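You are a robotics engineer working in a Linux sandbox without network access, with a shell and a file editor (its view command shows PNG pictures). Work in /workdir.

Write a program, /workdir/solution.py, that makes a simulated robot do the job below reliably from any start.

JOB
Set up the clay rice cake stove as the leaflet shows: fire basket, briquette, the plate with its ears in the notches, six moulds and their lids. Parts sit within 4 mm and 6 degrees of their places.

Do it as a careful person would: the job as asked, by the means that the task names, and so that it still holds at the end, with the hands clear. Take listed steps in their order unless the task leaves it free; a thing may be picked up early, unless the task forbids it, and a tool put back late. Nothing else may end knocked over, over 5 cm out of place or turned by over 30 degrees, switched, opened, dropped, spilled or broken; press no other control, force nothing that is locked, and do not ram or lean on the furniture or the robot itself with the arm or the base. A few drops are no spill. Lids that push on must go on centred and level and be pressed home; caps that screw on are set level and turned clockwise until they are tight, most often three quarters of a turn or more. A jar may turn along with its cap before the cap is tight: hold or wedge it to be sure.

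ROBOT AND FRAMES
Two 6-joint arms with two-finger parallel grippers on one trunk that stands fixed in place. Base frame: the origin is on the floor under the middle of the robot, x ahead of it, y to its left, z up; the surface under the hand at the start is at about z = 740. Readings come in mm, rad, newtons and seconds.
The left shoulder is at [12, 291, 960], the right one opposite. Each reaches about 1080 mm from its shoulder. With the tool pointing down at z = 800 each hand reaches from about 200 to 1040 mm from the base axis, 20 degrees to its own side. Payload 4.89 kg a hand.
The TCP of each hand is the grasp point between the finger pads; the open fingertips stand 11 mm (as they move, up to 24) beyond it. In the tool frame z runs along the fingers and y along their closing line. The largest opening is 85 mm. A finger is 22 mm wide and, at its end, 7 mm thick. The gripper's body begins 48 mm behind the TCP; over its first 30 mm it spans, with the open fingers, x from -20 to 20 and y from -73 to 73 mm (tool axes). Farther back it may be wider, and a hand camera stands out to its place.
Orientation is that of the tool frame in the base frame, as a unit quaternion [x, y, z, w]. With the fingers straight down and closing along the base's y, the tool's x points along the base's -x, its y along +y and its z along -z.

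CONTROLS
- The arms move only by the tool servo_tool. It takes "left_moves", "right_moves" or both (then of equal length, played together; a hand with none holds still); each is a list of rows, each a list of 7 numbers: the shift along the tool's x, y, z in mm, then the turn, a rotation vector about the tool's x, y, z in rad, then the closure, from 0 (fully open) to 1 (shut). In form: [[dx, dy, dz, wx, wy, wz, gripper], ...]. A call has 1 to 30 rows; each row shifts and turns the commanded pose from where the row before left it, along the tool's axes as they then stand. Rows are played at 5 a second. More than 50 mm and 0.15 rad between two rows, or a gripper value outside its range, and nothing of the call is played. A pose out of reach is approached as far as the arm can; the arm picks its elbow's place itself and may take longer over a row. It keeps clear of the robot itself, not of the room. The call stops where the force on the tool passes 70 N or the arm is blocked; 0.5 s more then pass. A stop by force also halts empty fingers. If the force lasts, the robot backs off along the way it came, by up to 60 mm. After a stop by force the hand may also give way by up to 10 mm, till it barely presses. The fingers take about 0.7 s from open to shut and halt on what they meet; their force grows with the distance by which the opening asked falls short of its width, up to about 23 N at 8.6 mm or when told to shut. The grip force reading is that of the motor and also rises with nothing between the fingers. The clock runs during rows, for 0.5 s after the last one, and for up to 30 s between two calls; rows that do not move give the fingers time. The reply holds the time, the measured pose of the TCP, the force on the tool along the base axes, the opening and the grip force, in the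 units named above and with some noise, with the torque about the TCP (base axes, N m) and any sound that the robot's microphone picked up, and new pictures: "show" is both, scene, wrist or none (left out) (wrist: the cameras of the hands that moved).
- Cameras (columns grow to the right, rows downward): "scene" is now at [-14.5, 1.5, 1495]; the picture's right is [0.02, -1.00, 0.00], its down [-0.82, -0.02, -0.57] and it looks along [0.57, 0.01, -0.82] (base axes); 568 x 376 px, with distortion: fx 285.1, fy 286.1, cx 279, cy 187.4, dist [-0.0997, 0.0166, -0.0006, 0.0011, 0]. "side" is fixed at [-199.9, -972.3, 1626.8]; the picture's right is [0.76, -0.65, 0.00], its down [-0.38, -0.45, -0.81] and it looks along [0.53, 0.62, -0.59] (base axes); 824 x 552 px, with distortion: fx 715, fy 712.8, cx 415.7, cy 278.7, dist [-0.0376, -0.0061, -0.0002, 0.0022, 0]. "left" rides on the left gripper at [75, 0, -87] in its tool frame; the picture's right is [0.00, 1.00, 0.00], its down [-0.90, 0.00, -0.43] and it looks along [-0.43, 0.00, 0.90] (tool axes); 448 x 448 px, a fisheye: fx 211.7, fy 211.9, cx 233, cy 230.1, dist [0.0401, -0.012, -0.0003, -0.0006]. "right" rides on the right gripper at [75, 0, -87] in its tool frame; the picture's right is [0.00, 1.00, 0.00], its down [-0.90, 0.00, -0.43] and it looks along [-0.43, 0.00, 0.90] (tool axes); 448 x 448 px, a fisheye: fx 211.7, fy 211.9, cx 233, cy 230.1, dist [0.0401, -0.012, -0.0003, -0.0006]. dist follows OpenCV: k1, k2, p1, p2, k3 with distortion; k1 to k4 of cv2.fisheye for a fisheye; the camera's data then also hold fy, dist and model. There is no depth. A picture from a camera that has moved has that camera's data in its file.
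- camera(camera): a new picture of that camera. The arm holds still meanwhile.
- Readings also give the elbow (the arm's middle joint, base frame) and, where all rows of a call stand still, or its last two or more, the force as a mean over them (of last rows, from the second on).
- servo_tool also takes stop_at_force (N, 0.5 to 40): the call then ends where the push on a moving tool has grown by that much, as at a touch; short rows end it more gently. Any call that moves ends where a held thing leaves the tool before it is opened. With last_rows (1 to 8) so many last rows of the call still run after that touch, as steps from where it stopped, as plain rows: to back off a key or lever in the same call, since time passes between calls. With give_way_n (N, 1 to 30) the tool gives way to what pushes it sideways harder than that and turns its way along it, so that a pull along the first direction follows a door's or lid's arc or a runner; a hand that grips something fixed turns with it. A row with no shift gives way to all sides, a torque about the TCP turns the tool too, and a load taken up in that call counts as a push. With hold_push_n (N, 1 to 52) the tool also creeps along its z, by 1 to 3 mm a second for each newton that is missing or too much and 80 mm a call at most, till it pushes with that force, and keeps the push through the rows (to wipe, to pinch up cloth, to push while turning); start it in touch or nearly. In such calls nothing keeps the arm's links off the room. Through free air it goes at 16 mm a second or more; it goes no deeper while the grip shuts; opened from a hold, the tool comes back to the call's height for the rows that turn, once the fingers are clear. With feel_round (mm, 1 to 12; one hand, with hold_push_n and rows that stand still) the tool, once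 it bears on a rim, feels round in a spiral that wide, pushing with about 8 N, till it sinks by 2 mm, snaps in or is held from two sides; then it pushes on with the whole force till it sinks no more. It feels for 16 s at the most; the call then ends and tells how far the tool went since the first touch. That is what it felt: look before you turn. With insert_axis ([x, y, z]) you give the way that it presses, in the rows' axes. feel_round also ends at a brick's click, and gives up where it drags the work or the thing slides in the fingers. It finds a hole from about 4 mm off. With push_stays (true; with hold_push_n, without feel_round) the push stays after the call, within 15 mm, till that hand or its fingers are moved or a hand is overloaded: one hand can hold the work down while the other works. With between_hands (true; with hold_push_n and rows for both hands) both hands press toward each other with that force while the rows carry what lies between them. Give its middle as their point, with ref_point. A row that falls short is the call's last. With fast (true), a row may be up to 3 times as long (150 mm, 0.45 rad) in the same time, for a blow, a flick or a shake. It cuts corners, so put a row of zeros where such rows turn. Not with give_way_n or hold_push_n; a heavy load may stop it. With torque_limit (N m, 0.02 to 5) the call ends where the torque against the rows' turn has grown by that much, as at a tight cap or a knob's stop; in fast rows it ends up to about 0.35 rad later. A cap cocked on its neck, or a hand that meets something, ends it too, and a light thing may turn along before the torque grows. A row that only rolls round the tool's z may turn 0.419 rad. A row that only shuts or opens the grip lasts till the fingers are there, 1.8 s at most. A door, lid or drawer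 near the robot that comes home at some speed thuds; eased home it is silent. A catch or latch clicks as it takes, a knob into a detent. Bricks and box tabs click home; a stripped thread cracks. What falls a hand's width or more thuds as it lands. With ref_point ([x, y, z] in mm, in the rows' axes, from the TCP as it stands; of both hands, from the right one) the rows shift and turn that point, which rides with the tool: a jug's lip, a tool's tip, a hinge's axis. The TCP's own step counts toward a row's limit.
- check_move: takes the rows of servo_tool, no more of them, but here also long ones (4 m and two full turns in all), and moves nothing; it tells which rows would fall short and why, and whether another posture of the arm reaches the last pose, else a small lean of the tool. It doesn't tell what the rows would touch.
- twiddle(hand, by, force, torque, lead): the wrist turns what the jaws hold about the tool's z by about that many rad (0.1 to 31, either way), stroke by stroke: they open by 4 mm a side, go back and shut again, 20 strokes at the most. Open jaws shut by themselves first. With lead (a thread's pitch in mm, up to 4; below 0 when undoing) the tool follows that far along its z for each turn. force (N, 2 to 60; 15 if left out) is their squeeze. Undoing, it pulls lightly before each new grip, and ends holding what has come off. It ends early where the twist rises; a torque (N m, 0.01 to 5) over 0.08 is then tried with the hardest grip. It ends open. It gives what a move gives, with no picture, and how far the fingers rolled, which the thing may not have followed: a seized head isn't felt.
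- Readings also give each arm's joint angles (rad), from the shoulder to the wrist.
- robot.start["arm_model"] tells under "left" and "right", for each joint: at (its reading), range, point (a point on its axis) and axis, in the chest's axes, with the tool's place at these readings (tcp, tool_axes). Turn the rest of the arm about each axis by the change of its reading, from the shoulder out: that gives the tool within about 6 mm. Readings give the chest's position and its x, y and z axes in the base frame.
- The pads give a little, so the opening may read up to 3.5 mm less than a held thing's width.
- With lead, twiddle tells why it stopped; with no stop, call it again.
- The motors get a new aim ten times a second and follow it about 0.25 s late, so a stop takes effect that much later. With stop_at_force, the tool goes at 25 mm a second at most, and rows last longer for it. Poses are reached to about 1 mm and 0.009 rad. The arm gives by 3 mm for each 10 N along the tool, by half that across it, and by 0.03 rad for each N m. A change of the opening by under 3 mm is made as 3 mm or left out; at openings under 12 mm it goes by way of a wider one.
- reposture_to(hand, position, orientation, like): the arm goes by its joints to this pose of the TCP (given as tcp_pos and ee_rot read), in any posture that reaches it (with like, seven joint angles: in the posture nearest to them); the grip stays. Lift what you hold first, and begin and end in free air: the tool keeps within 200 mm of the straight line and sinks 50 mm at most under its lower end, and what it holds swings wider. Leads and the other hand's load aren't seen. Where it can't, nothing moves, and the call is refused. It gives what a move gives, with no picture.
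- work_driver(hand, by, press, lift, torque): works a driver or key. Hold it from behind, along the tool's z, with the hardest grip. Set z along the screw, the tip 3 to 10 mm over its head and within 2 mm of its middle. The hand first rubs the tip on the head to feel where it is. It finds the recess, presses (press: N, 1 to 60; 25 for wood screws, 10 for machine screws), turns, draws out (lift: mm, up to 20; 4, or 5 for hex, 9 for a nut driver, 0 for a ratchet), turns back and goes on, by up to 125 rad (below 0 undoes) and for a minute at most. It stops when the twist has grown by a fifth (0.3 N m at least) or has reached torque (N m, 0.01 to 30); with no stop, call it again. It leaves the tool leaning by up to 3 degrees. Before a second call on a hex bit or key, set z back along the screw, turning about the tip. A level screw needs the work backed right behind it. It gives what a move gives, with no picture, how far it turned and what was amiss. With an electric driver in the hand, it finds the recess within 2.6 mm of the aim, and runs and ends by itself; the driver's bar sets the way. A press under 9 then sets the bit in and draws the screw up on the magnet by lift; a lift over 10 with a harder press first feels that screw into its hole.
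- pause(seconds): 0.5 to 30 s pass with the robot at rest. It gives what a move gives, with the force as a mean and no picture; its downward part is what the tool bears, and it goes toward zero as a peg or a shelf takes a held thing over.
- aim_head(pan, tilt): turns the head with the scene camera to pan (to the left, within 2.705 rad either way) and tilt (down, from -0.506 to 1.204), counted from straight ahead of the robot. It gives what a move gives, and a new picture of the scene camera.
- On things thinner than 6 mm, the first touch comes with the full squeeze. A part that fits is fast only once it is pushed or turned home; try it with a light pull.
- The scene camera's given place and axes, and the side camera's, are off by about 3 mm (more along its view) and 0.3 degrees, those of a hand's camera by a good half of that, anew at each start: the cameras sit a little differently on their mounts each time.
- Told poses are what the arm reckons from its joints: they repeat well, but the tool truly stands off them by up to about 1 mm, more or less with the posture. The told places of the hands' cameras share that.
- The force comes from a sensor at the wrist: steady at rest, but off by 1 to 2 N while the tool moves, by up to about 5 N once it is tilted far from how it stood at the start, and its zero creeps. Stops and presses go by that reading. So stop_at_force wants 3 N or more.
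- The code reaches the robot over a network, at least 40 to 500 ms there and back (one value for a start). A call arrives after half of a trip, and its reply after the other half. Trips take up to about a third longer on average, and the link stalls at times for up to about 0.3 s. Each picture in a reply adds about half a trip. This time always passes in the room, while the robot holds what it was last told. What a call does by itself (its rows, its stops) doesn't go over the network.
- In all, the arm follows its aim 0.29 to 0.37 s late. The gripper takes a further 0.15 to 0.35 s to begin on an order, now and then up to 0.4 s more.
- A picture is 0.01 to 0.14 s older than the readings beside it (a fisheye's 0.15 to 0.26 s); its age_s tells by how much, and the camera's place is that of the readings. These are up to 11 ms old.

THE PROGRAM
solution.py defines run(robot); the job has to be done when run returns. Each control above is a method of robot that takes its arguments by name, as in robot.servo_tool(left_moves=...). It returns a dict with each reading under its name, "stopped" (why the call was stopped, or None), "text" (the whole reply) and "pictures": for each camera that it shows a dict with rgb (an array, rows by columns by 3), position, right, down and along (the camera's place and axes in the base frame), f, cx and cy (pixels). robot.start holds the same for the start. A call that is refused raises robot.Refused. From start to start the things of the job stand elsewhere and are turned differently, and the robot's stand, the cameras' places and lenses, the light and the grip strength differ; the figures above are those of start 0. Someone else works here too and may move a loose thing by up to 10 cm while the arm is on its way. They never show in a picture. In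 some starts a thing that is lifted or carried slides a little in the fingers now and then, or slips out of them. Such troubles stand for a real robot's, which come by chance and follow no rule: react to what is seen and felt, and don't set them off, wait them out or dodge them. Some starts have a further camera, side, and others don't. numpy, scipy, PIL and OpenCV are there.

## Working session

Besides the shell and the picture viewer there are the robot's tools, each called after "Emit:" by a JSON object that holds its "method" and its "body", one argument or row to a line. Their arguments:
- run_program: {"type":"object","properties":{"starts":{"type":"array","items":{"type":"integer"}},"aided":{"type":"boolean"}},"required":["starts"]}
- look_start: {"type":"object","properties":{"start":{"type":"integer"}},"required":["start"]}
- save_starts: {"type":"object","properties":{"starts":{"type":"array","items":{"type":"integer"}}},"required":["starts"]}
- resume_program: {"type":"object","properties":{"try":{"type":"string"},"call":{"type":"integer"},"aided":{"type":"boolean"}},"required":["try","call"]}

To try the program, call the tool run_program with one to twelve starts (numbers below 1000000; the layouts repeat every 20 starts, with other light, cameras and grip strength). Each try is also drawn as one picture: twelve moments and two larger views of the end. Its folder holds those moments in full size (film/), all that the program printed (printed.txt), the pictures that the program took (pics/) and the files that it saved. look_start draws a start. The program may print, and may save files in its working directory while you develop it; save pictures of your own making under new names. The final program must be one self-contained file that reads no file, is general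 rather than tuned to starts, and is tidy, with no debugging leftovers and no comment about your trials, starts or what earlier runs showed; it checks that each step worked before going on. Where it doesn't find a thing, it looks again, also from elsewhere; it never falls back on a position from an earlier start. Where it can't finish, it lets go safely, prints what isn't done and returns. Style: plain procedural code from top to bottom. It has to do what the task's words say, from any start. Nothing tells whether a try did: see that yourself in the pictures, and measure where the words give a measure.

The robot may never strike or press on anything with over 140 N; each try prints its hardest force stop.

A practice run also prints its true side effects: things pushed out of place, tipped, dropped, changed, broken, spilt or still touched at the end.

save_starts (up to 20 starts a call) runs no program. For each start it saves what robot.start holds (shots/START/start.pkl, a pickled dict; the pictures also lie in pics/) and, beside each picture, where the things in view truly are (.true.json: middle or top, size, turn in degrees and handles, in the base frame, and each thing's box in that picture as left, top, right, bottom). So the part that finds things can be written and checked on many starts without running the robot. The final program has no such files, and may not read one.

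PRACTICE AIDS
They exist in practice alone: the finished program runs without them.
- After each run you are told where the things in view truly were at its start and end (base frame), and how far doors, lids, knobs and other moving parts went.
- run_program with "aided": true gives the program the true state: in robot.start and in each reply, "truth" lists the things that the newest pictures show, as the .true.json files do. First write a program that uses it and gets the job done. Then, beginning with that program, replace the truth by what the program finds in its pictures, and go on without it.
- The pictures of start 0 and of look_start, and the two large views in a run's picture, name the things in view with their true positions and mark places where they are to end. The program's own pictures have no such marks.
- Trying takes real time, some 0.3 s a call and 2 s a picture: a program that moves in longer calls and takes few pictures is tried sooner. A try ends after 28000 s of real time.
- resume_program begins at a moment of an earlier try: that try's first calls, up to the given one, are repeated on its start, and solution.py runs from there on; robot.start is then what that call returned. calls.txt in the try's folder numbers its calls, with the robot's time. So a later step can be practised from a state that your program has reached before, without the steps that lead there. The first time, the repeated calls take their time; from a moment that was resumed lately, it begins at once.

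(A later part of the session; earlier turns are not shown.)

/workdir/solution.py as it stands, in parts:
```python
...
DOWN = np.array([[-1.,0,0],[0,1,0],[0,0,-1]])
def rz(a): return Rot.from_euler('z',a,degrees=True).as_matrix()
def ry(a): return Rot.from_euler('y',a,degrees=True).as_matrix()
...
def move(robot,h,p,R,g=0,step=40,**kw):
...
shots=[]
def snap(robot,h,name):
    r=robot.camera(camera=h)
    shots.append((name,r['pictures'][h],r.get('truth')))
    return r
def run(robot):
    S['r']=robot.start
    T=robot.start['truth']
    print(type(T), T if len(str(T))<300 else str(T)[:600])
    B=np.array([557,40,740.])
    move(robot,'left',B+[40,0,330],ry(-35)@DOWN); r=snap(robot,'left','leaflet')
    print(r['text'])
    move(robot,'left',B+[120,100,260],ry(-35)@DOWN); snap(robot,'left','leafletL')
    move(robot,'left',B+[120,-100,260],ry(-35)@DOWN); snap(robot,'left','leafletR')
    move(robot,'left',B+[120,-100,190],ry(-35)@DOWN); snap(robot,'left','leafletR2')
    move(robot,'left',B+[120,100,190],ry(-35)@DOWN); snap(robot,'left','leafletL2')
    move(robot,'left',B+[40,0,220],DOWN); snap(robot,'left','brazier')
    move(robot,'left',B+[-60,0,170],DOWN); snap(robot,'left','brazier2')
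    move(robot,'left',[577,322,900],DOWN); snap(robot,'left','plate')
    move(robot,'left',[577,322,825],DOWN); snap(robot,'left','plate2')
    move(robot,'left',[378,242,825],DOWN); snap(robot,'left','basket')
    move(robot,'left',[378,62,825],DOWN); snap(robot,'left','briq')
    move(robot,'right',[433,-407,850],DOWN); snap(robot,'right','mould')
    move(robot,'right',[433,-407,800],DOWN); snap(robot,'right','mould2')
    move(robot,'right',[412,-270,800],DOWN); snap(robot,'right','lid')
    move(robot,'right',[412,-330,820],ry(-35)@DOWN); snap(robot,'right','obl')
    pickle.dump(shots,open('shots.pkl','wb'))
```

View /workdir/dev/a.png

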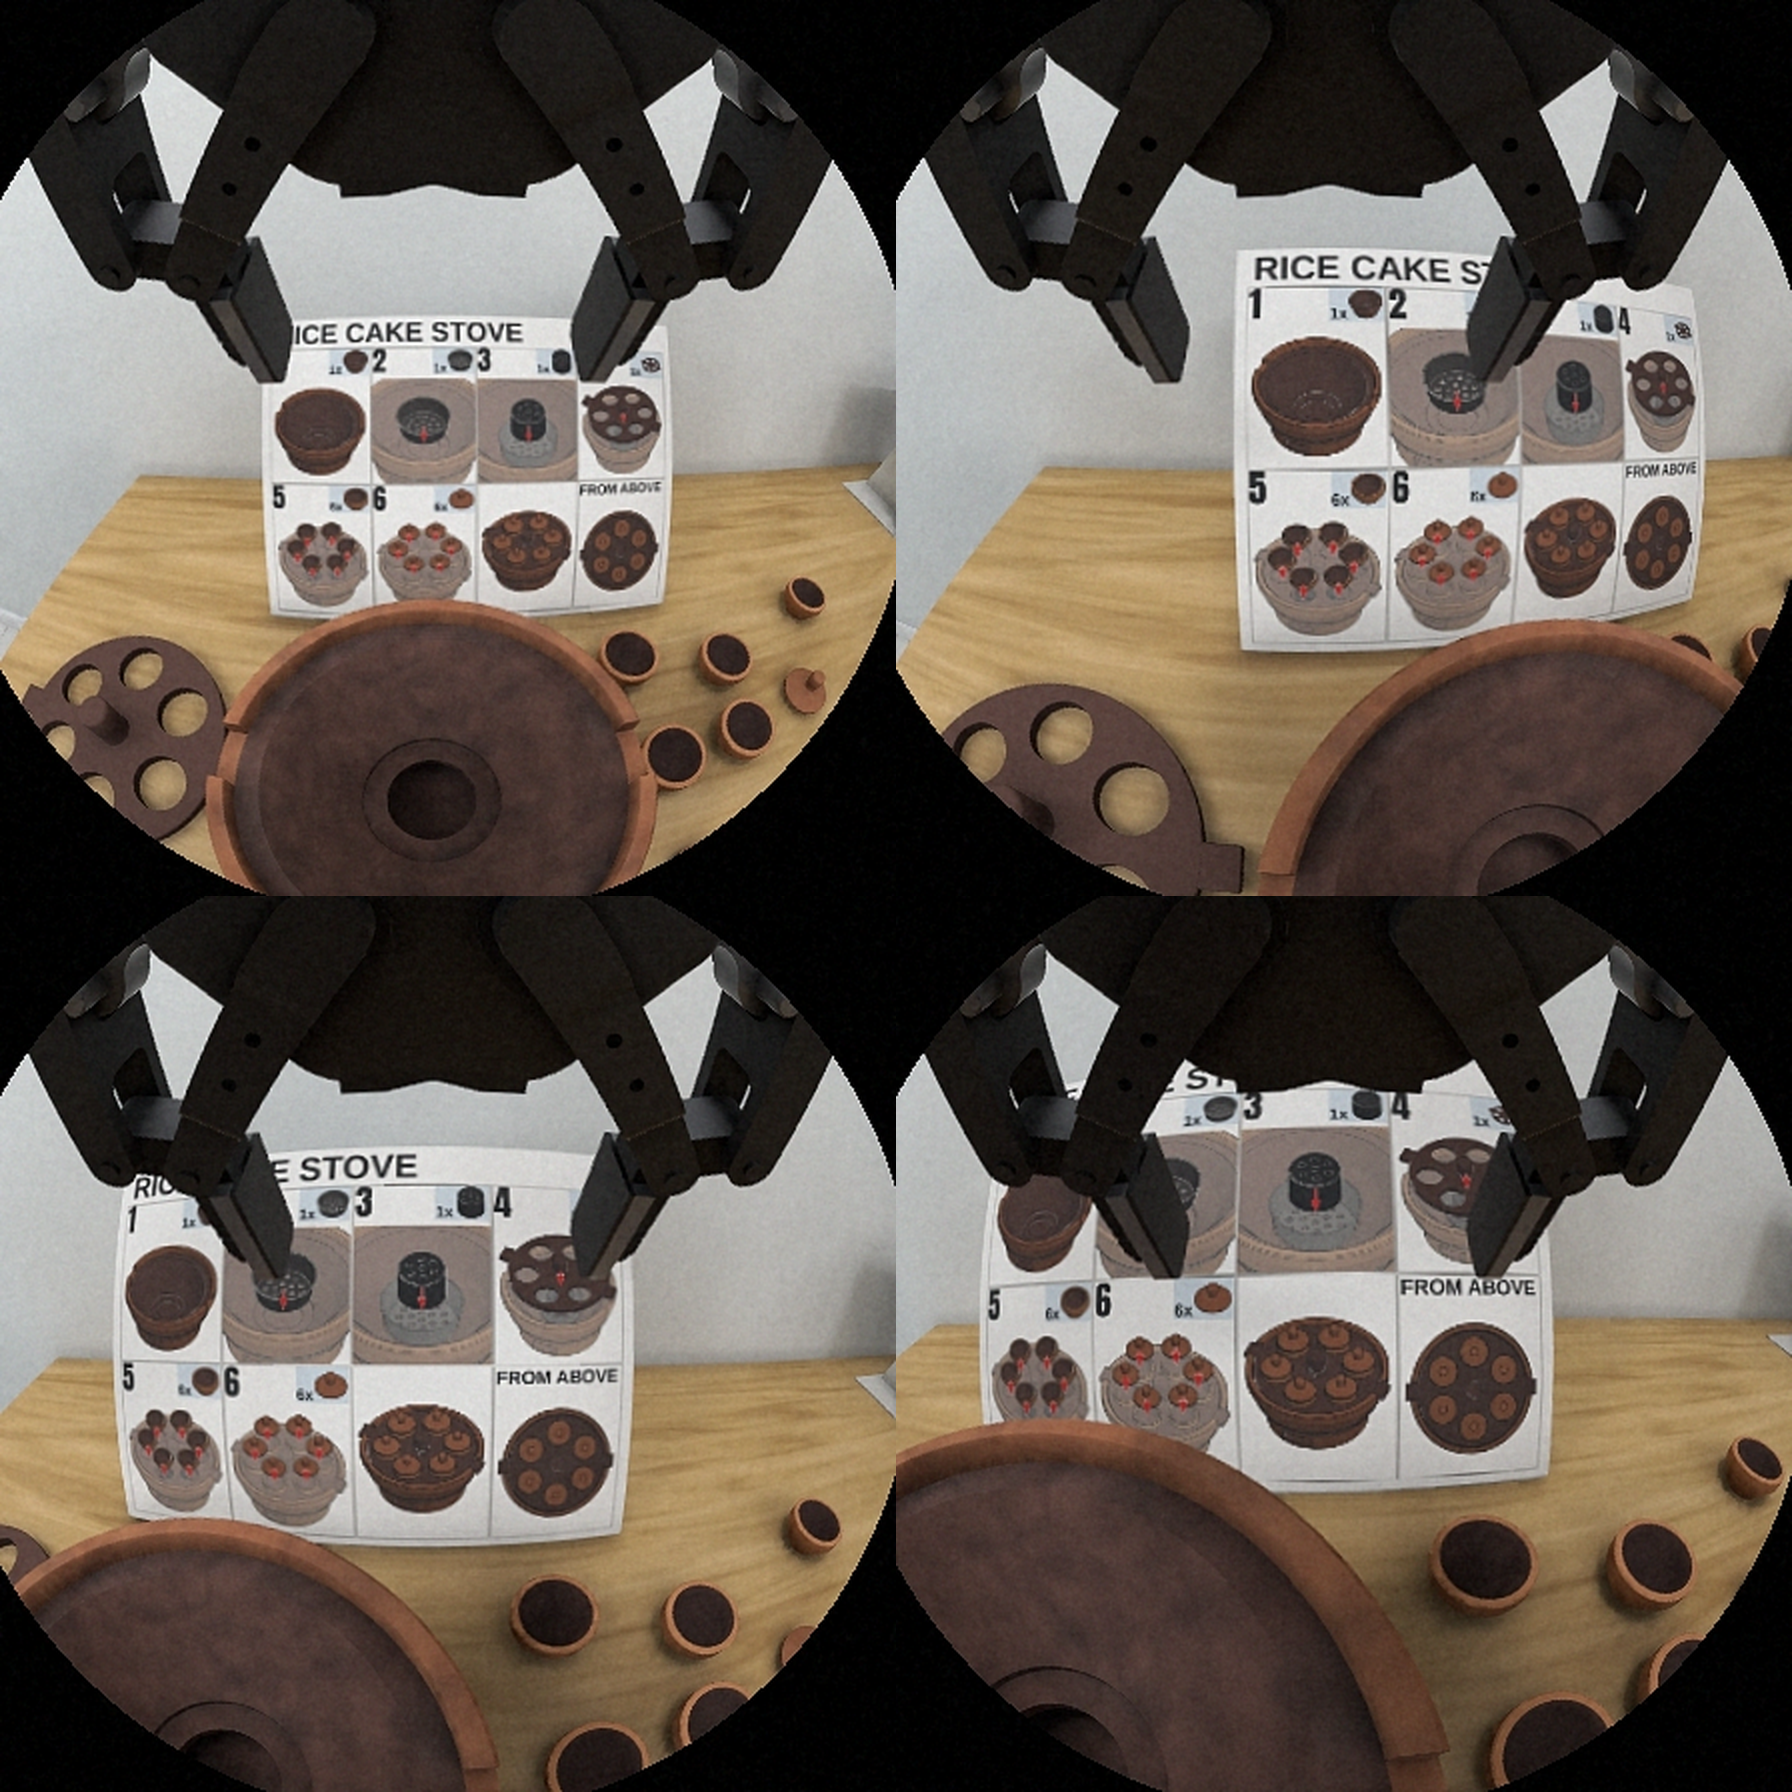

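View /workdir/runs/002_start0/film.png

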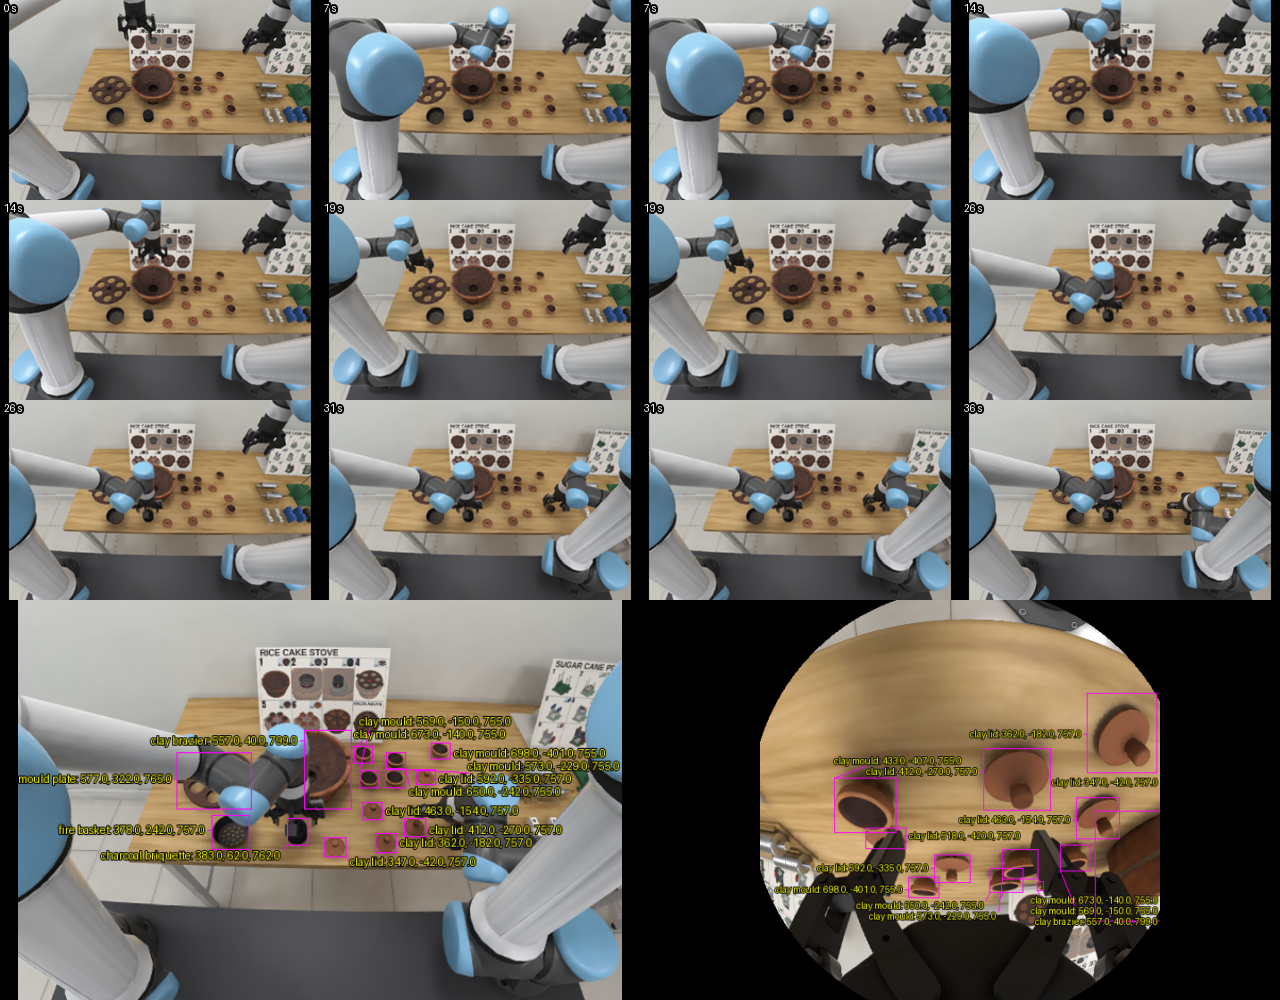

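View /workdir/dev/b.png

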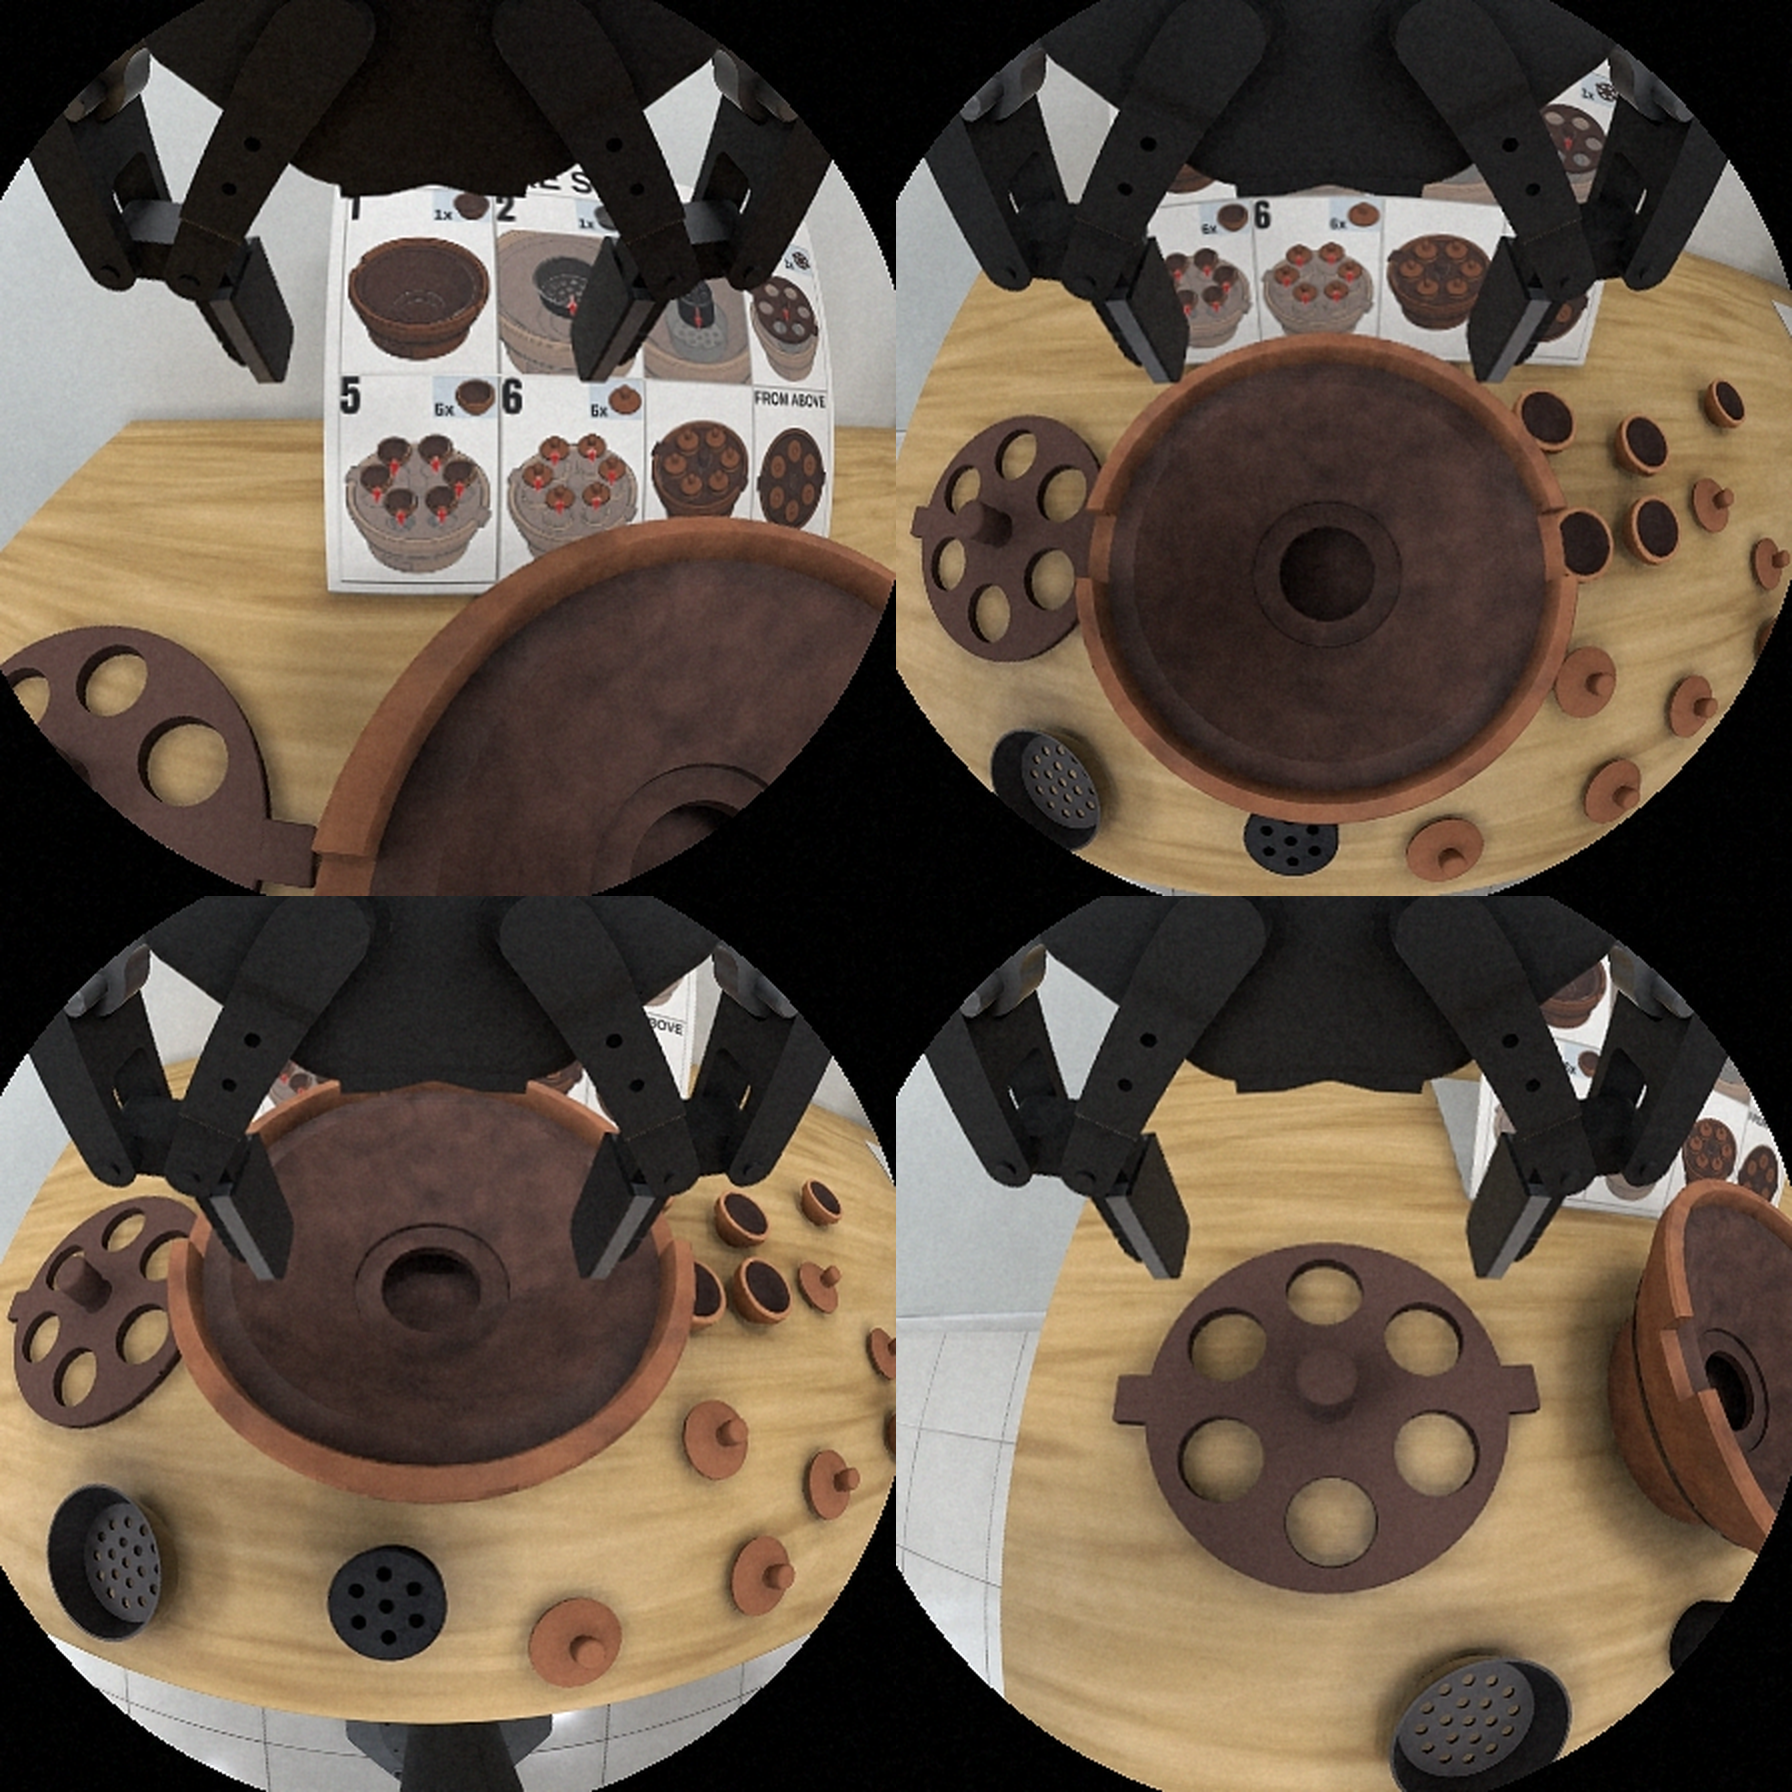

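View /workdir/dev/c.png

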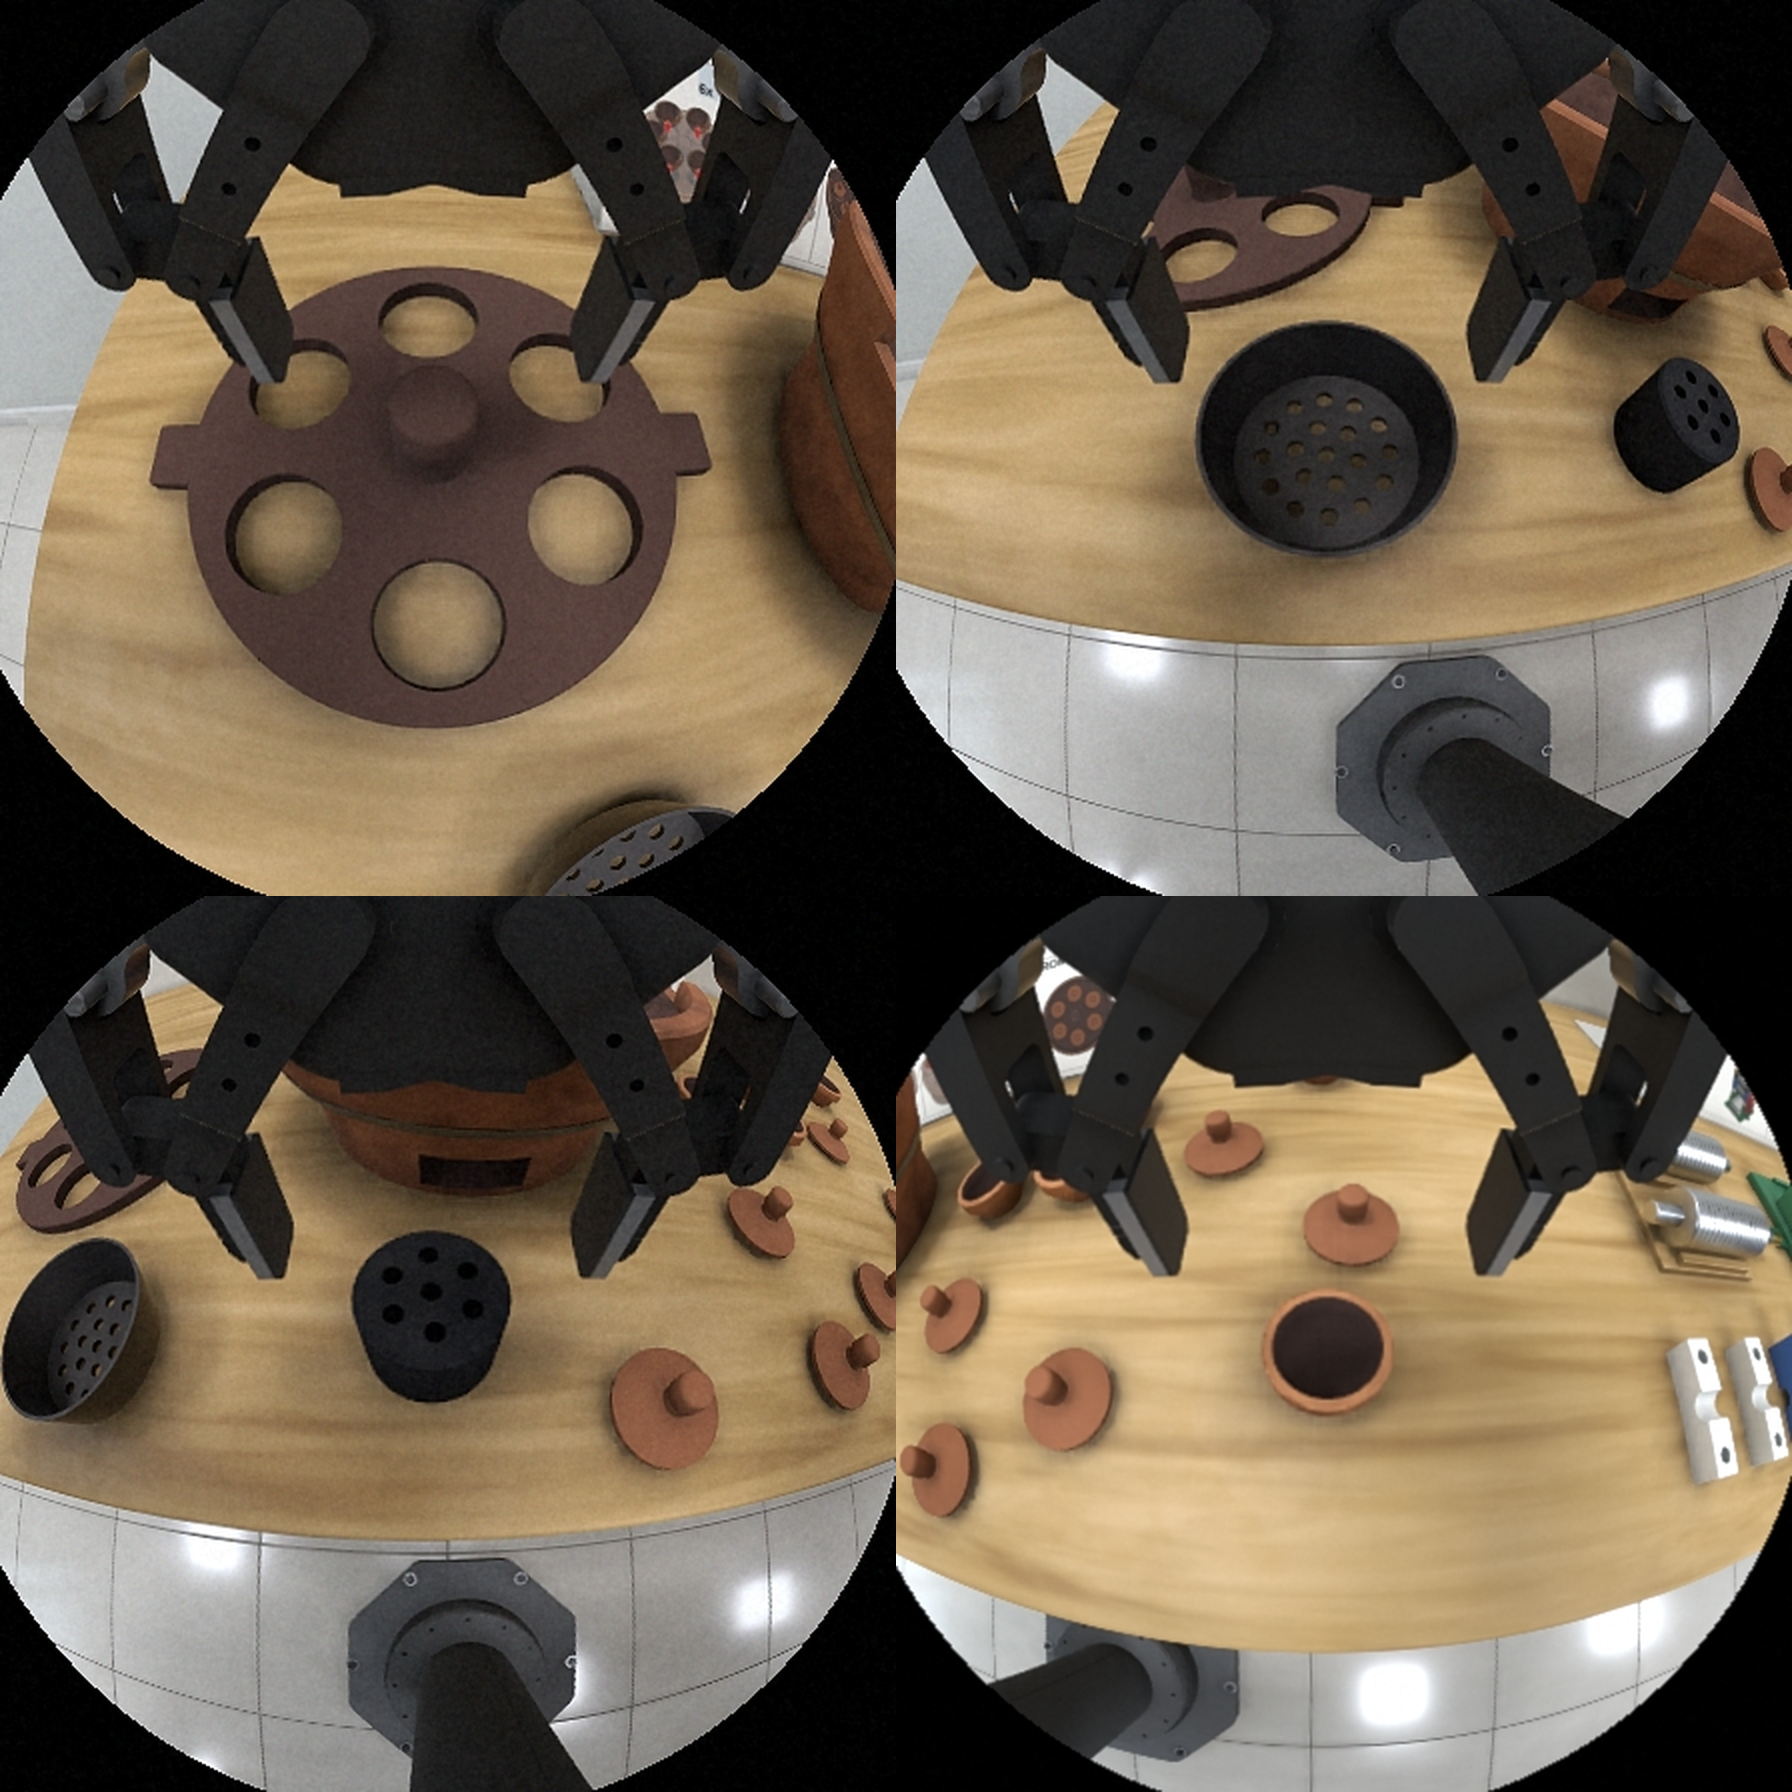

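View /workdir/dev/d.png

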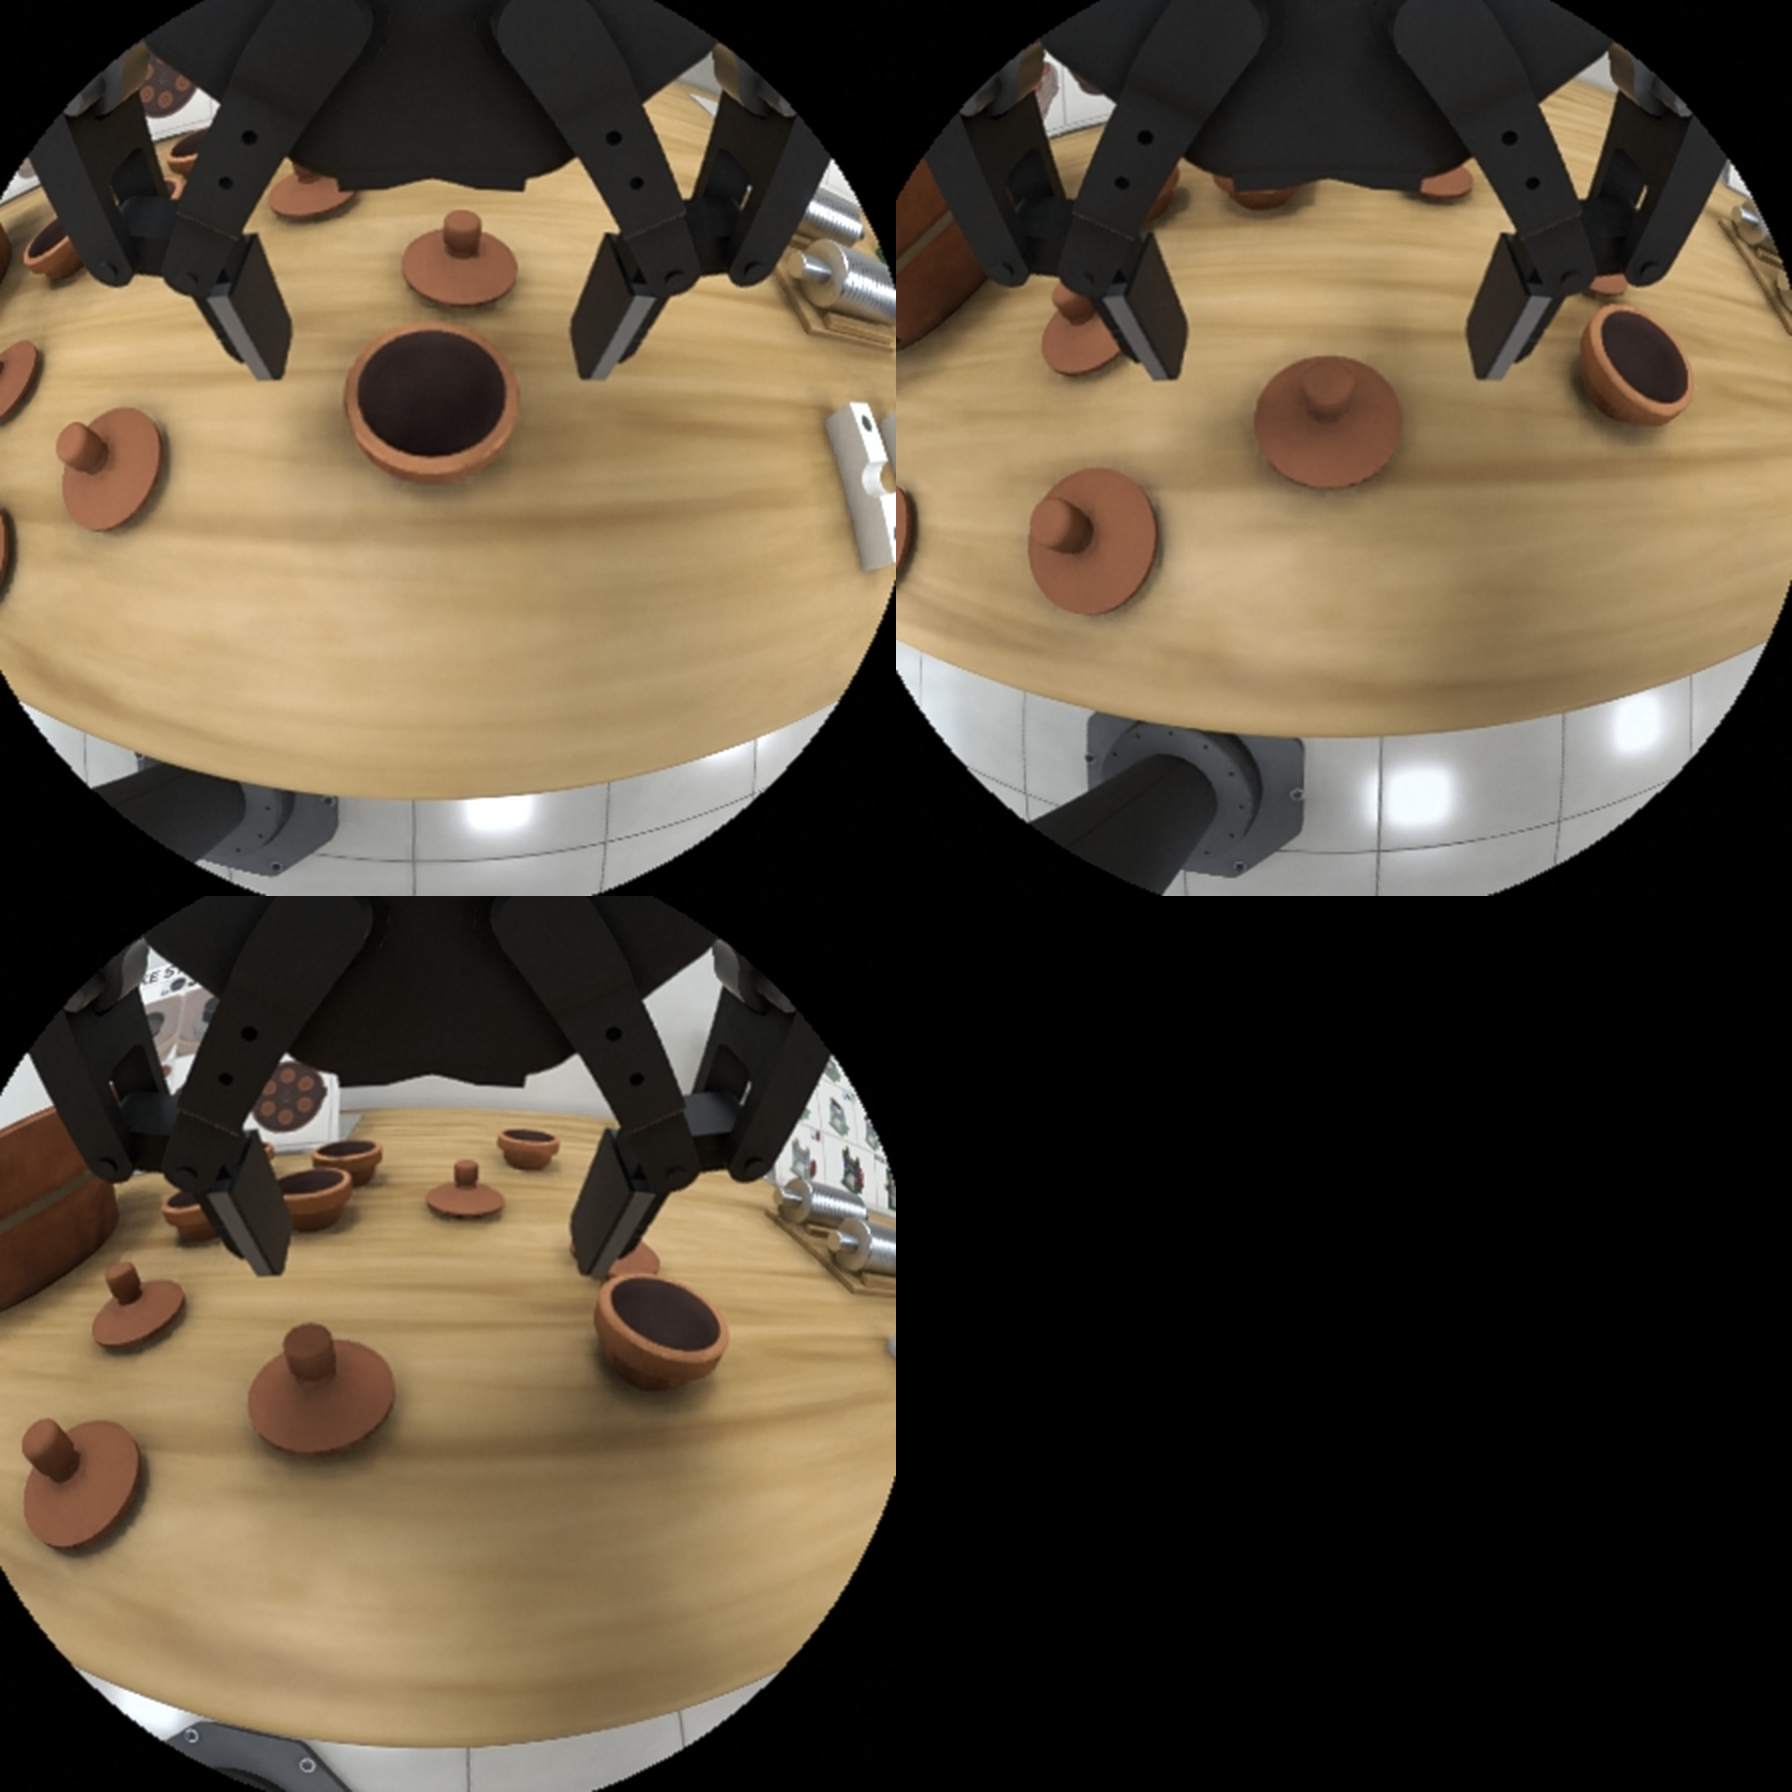

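```bash
cd /workdir; cat > dev/geo.py <<'EOF'
import numpy as np, cv2, pickle, json
from PIL import Image
def project(pic,P):
    P=np.asarray(P,float); d=P-np.asarray(pic['position'])
    x=d@np.asarray(pic['right']); y=d@np.asarray(pic['down']); z=d@np.asarray(pic['along'])
    k=pic['dist']
    if pic['model']=='fisheye':
        r=np.hypot(x,y)+1e-9; t=np.arctan2(r,z); t2=t*t
        s=t*(1+t2*(k[0]+t2*(k[1]+t2*(k[2]+t2*k[3]))))/r
        u,v=x*s,y*s
    else:
        a,b=x/z,y/z; r2=a*a+b*b; s=1+r2*(k[0]+r2*(k[1]+r2*k[4]))
        u=a*s+2*k[2]*a*b+k[3]*(r2+2*a*a); v=b*s+k[2]*(r2+2*b*b)+2*k[3]*a*b
    return np.stack([pic['cx']+pic['f']*u,pic['cy']+pic['fy']*v],-1)
def rays(pic,uv):
    uv=np.asarray(uv,float); u=(uv[...,0]-pic['cx'])/pic['f']; v=(uv[...,1]-pic['cy'])/pic['fy']; k=pic['dist']
    if pic['model']=='fisheye':
        rd=np.hypot(u,v)+1e-12; t=rd.copy()
        for _ in range(12):
            t2=t*t; t=rd/(1+t2*(k[0]+t2*(k[1]+t2*(k[2]+t2*k[3]))))
        x,y,z=u/rd*np.sin(t),v/rd*np.sin(t),np.cos(t)
    else:
        a,b=u.copy(),v.copy()
        for _ in range(20):
            r2=a*a+b*b; s=1+r2*(k[0]+r2*(k[1]+r2*k[4]))
            a=(u-2*k[2]*a*b-k[3]*(r2+2*a*a))/s; b=(v-k[2]*(r2+2*b*b)-2*k[3]*a*b)/s
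        x,y,z=a,b,np.ones_like(a)
    D=x[...,None]*np.asarray(pic['right'])+y[...,None]*np.asarray(pic['down'])+z[...,None]*np.asarray(pic['along'])
    return D/np.linalg.norm(D,axis=-1,keepdims=True)
def onplane(pic,uv,z):
    D=rays(pic,uv); p=np.asarray(pic['position']); return p+D*((z-p[2])/D[...,2])[...,None]
def top(pic,c,z,half,res):
    n=int(2*half/res)+1; g=np.linspace(half,-half,n)
    X,Y=np.meshgrid(c[0]+g,c[1]+g,indexing='ij')
    uv=project(pic,np.stack([X,Y,np.full_like(X,z)],-1)).astype(np.float32)
    return cv2.remap(pic['rgb'],uv[...,0],uv[...,1],cv2.INTER_CUBIC)
def side(pic,c,half,res,z0,z1):
    # vertical plane through c facing the camera
    p=np.asarray(pic['position']); d=np.asarray(c[:2])-p[:2]; d/=np.linalg.norm(d); t=np.array([d[1],-d[0]])
    s=np.arange(-half,half+1e-6,res); z=np.arange(z1,z0-1e-6,-res)
    Z,S=np.meshgrid(z,s,indexing='ij')
    uv=project(pic,np.stack([c[0]+S*t[0],c[1]+S*t[1],Z],-1)).astype(np.float32)
    return cv2.remap(pic['rgb'],uv[...,0],uv[...,1],cv2.INTER_CUBIC)
def gamma(im,g=0.6): return (255*(im/255.)**g).astype(np.uint8)
def mosaic(ims,cols,out):
    w=max(i.shape[1] for i in ims);h=max(i.shape[0] for i in ims)
    W=np.zeros((h*((len(ims)+cols-1)//cols),w*cols,3),np.uint8)
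    for j,im in enumerate(ims): W[(j//cols)*h:(j//cols)*h+im.shape[0],(j%cols)*w:(j%cols)*w+im.shape[1]]=im
    Image.fromarray(W).save(out)
def load(path):
    p=json.load(open(path.replace('.png','.json')))
    for k in ('position','right','down','along','dist'): p[k]=np.array(p[k],float)
    p['rgb']=np.array(Image.open(path).convert('RGB')); return p
EOF
python3 - <<'EOF'
import re
s=open('/workdir/solution.py').read()
i=s.index("    T=robot.start['truth']")
s=s[:i]+'''    B=np.array([557,40,740.])
    move(robot,'left',B+[70,0,200],DOWN); snap(robot,'left','b0')
    move(robot,'left',B+[30,0,140],DOWN); snap(robot,'left','b1')
    move(robot,'left',B+[20,0,100],DOWN); snap(robot,'left','b2')
    move(robot,'left',B+[0,0,80],DOWN); snap(robot,'left','b3')
    move(robot,'left',B+[0,0,160],DOWN)
    move(robot,'left',B+[70,70,150],DOWN); snap(robot,'left','b4')
    move(robot,'left',B+[130,0,150],DOWN); snap(robot,'left','b5')
    move(robot,'left',B+[0,100,140],rz(-90)@DOWN); snap(robot,'left','b6')
    move(robot,'left',B+[0,200,140],rz(-90)@DOWN); snap(robot,'left','b7')
    move(robot,'left',[577,322,900],rz(-90)@DOWN)
    move(robot,'left',[577,380,800],rz(-90)@ry(-35)@DOWN); snap(robot,'left','p0')
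    move(robot,'left',[378,300,860],rz(-90)@ry(-35)@DOWN)
    move(robot,'left',[378,320,780],rz(-90)@ry(-45)@DOWN); snap(robot,'left','k0')
    move(robot,'left',[378,400,950],DOWN)
    M=np.array([698,-401,0.])
    move(robot,'right',M+[0,0,900],DOWN)
    move(robot,'right',M+[60,0,790],DOWN); snap(robot,'right','m0')
    move(robot,'right',M+[0,0,800],rz(90)@DOWN)
    move(robot,'right',M+[0,-50,775],rz(90)@ry(-50)@DOWN); snap(robot,'right','m1')
    move(robot,'right',M+[0,-50,850],rz(90)@DOWN)
    move(robot,'right',M+[-50,-30,850],rz(30)@DOWN)
    move(robot,'right',M+[-45,-25,780],rz(30)@ry(-40)@DOWN); snap(robot,'right','m2')
    move(robot,'right',M+[-45,-25,860],rz(90)@ry(-40)@DOWN)
    move(robot,'right',[518,-460,860],rz(90)@ry(-50)@DOWN)
    move(robot,'right',[518,-465,775],rz(90)@ry(-55)@DOWN); snap(robot,'right','l1')
    pickle.dump(shots,open('shots.pkl','wb'))
'''
open('/workdir/solution.py','w').write(s)
EOF
```

```text
(no output)
```

Emit:
{"method": "run_program", "body": {
  "starts": [0],
  "aided": true
}}

```text
start 0: the program ran to its end; ended at 58 s after 38 calls; force stops 0; side effects: none; picture: runs/003_start0/film.png
truly, at the start (base frame, mm): fire basket middle [378.0, 242.0, 757.0], turned -103.0 degrees; charcoal briquette middle [383.0, 62.0, 762.0], turned 4.0 degrees; mould plate middle [577.0, 322.0, 765.0], turned -89.0 degrees; clay mould middle [673.0, -140.0, 755.0], turned -42.0 degrees; clay lid middle [463.0, -154.0, 757.0], turned -112.0 degrees; clay mould middle [650.0, -242.0, 755.0], turned -85.0 degrees; clay lid middle [592.0, -335.0, 757.0], turned 75.0 degrees; clay mould middle [698.0, -401.0, 755.0], turned 21.0 degrees; clay lid middle [518.0, -420.0, 757.0], turned 179.0 degrees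; clay mould middle [569.0, -150.0, 755.0], turned -78.0 degrees; clay lid middle [347.0, -42.0, 757.0], turned 73.0 degrees; clay mould middle [573.0, -229.0, 755.0], turned -90.0 degrees; clay lid middle [412.0, -270.0, 757.0], turned 94.0 degrees; clay mould middle [433.0, -407.0, 755.0], turned 29.0 degrees; clay lid middle [362.0, -182.0, 757.0], turned 177.0 degrees; clay brazier middle [557.0, 40.0, 799.0], turned -90.0 degrees
truly, at the end (base frame, mm): fire basket middle [378.0, 242.0, 757.0], turned -103.0 degrees; charcoal briquette middle [383.0, 62.0, 762.0], turned 4.0 degrees; mould plate middle [577.0, 322.0, 765.0], turned -89.0 degrees; clay mould middle [673.0, -140.0, 755.0], turned -42.0 degrees; clay lid middle [463.0, -154.0, 757.0], turned -112.0 degrees; clay mould middle [650.0, -242.0, 755.0], turned -85.0 degrees; clay lid middle [592.0, -335.0, 757.0], turned 75.0 degrees; clay mould middle [698.0, -401.0, 755.0], turned 21.0 degrees; clay lid middle [518.0, -420.0, 757.0], turned 179.0 degrees; clay mould middle [569.0, -150.0, 755.0], turned -78.0 degrees; clay lid middle [347.0, -42.0, 757.0], turned 73.0 degrees; clay mould middle [573.0, -229.0, 755.0], turned -90.0 degrees; clay lid middle [412.0, -270.0, 757.0], turned 94.0 degrees; clay mould middle [433.0, -407.0, 755.0], turned 29.0 degrees; clay lid middle [362.0, -182.0, 757.0], turned 177.0 degrees; bottom bearing middle [397.0, -630.0, 751.0], turned -90.0 degrees
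move left [627.  40. 940.] [627.3, 39.7, 940.1] None 2.2
move left [587.  40. 880.] [586.7, 40.1, 880.0] None 4.1
move left [577.  40. 840.] [576.9, 40.1, 839.8] None 6.0
move left [557.  40. 820.] [557.0, 39.9, 819.5] None 7.7
move left [557.  40. 900.] [556.8, 39.9, 900.3] None 9.8
move left [627. 110. 890.] [627.0, 110.2, 890.0] None 11.4
move left [687.  40. 890.] [687.3, 39.5, 889.2] None 13.6
move left [557. 140. 880.] [556.3, 140.6, 880.7] None 17.5
move left [557. 240. 880.] [557.8, 240.0, 880.2] None 19.6
move left [577 322 900] [576.4, 322.6, 900.5] None 21.6
move left [577 380 800] [577.2, 380.1, 799.6] None 23.7
move left [378 300 860] [377.3, 299.7, 859.7] None 26.4
move left [378 320 780] [378.3, 320.1, 780.6] None 28.1
move left [378 400 950] [378.0, 399.7, 950.0] None 32.1
move right [ 698. -401.  900.] [697.7, -400.2, 899.2] None 34.8
move right [ 758. -401.  790.] [759.0, -400.3, 791.0] None 36.7
move right [ 698. -401.  800.] [697.7, -401.4, 799.0] None 40.6
move right [ 698. -451.  775.] [698.9, -450.6, 775.1] None 43.1
move right [ 698. -451.  850.] [697.4, -451.6, 850.5] None 46.0
move right [ 648. -431.  850.] [647.4, -430.9, 849.2] None 48.7
move right [ 653. -426.  780.] [653.3, -426.2, 779.6] None 50.9
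move right [ 653. -426.  860.] [652.1, -425.7, 859.9] None 54.0
move right [ 518 -460  860] [518.4, -459.9, 860.4] None 55.9
move right [ 518 -465  775] [517.9, -464.6, 774.4] None 57.5
```

```bash
cd /workdir; cat > dev/t1.py <<'EOF'
import sys; sys.path.insert(0,'dev')
from geo import *
S={n:p for n,p,t in pickle.load(open('runs/003_start0/shots.pkl','rb'))}
ims=[gamma(S[n]['rgb'][::-1,::-1]) for n in S]
mosaic(ims,4,'dev/a.png')
M=[698,-401]
ims=[top(S['m0'],M,770,40,0.2),side(S['m1'],M,40,0.2,720,800),side(S['m2'],M,40,0.2,720,800),side(S['l1'],[518,-420],40,0.2,720,800),gamma(side(S['k0'],[378,242],60,0.3,700,820)),gamma(side(S['p0'],[577,322],40,0.2,730,810))]
mosaic(ims,3,'dev/b.png')
EOF
python3 dev/t1.py
```

```text
(no output)
```

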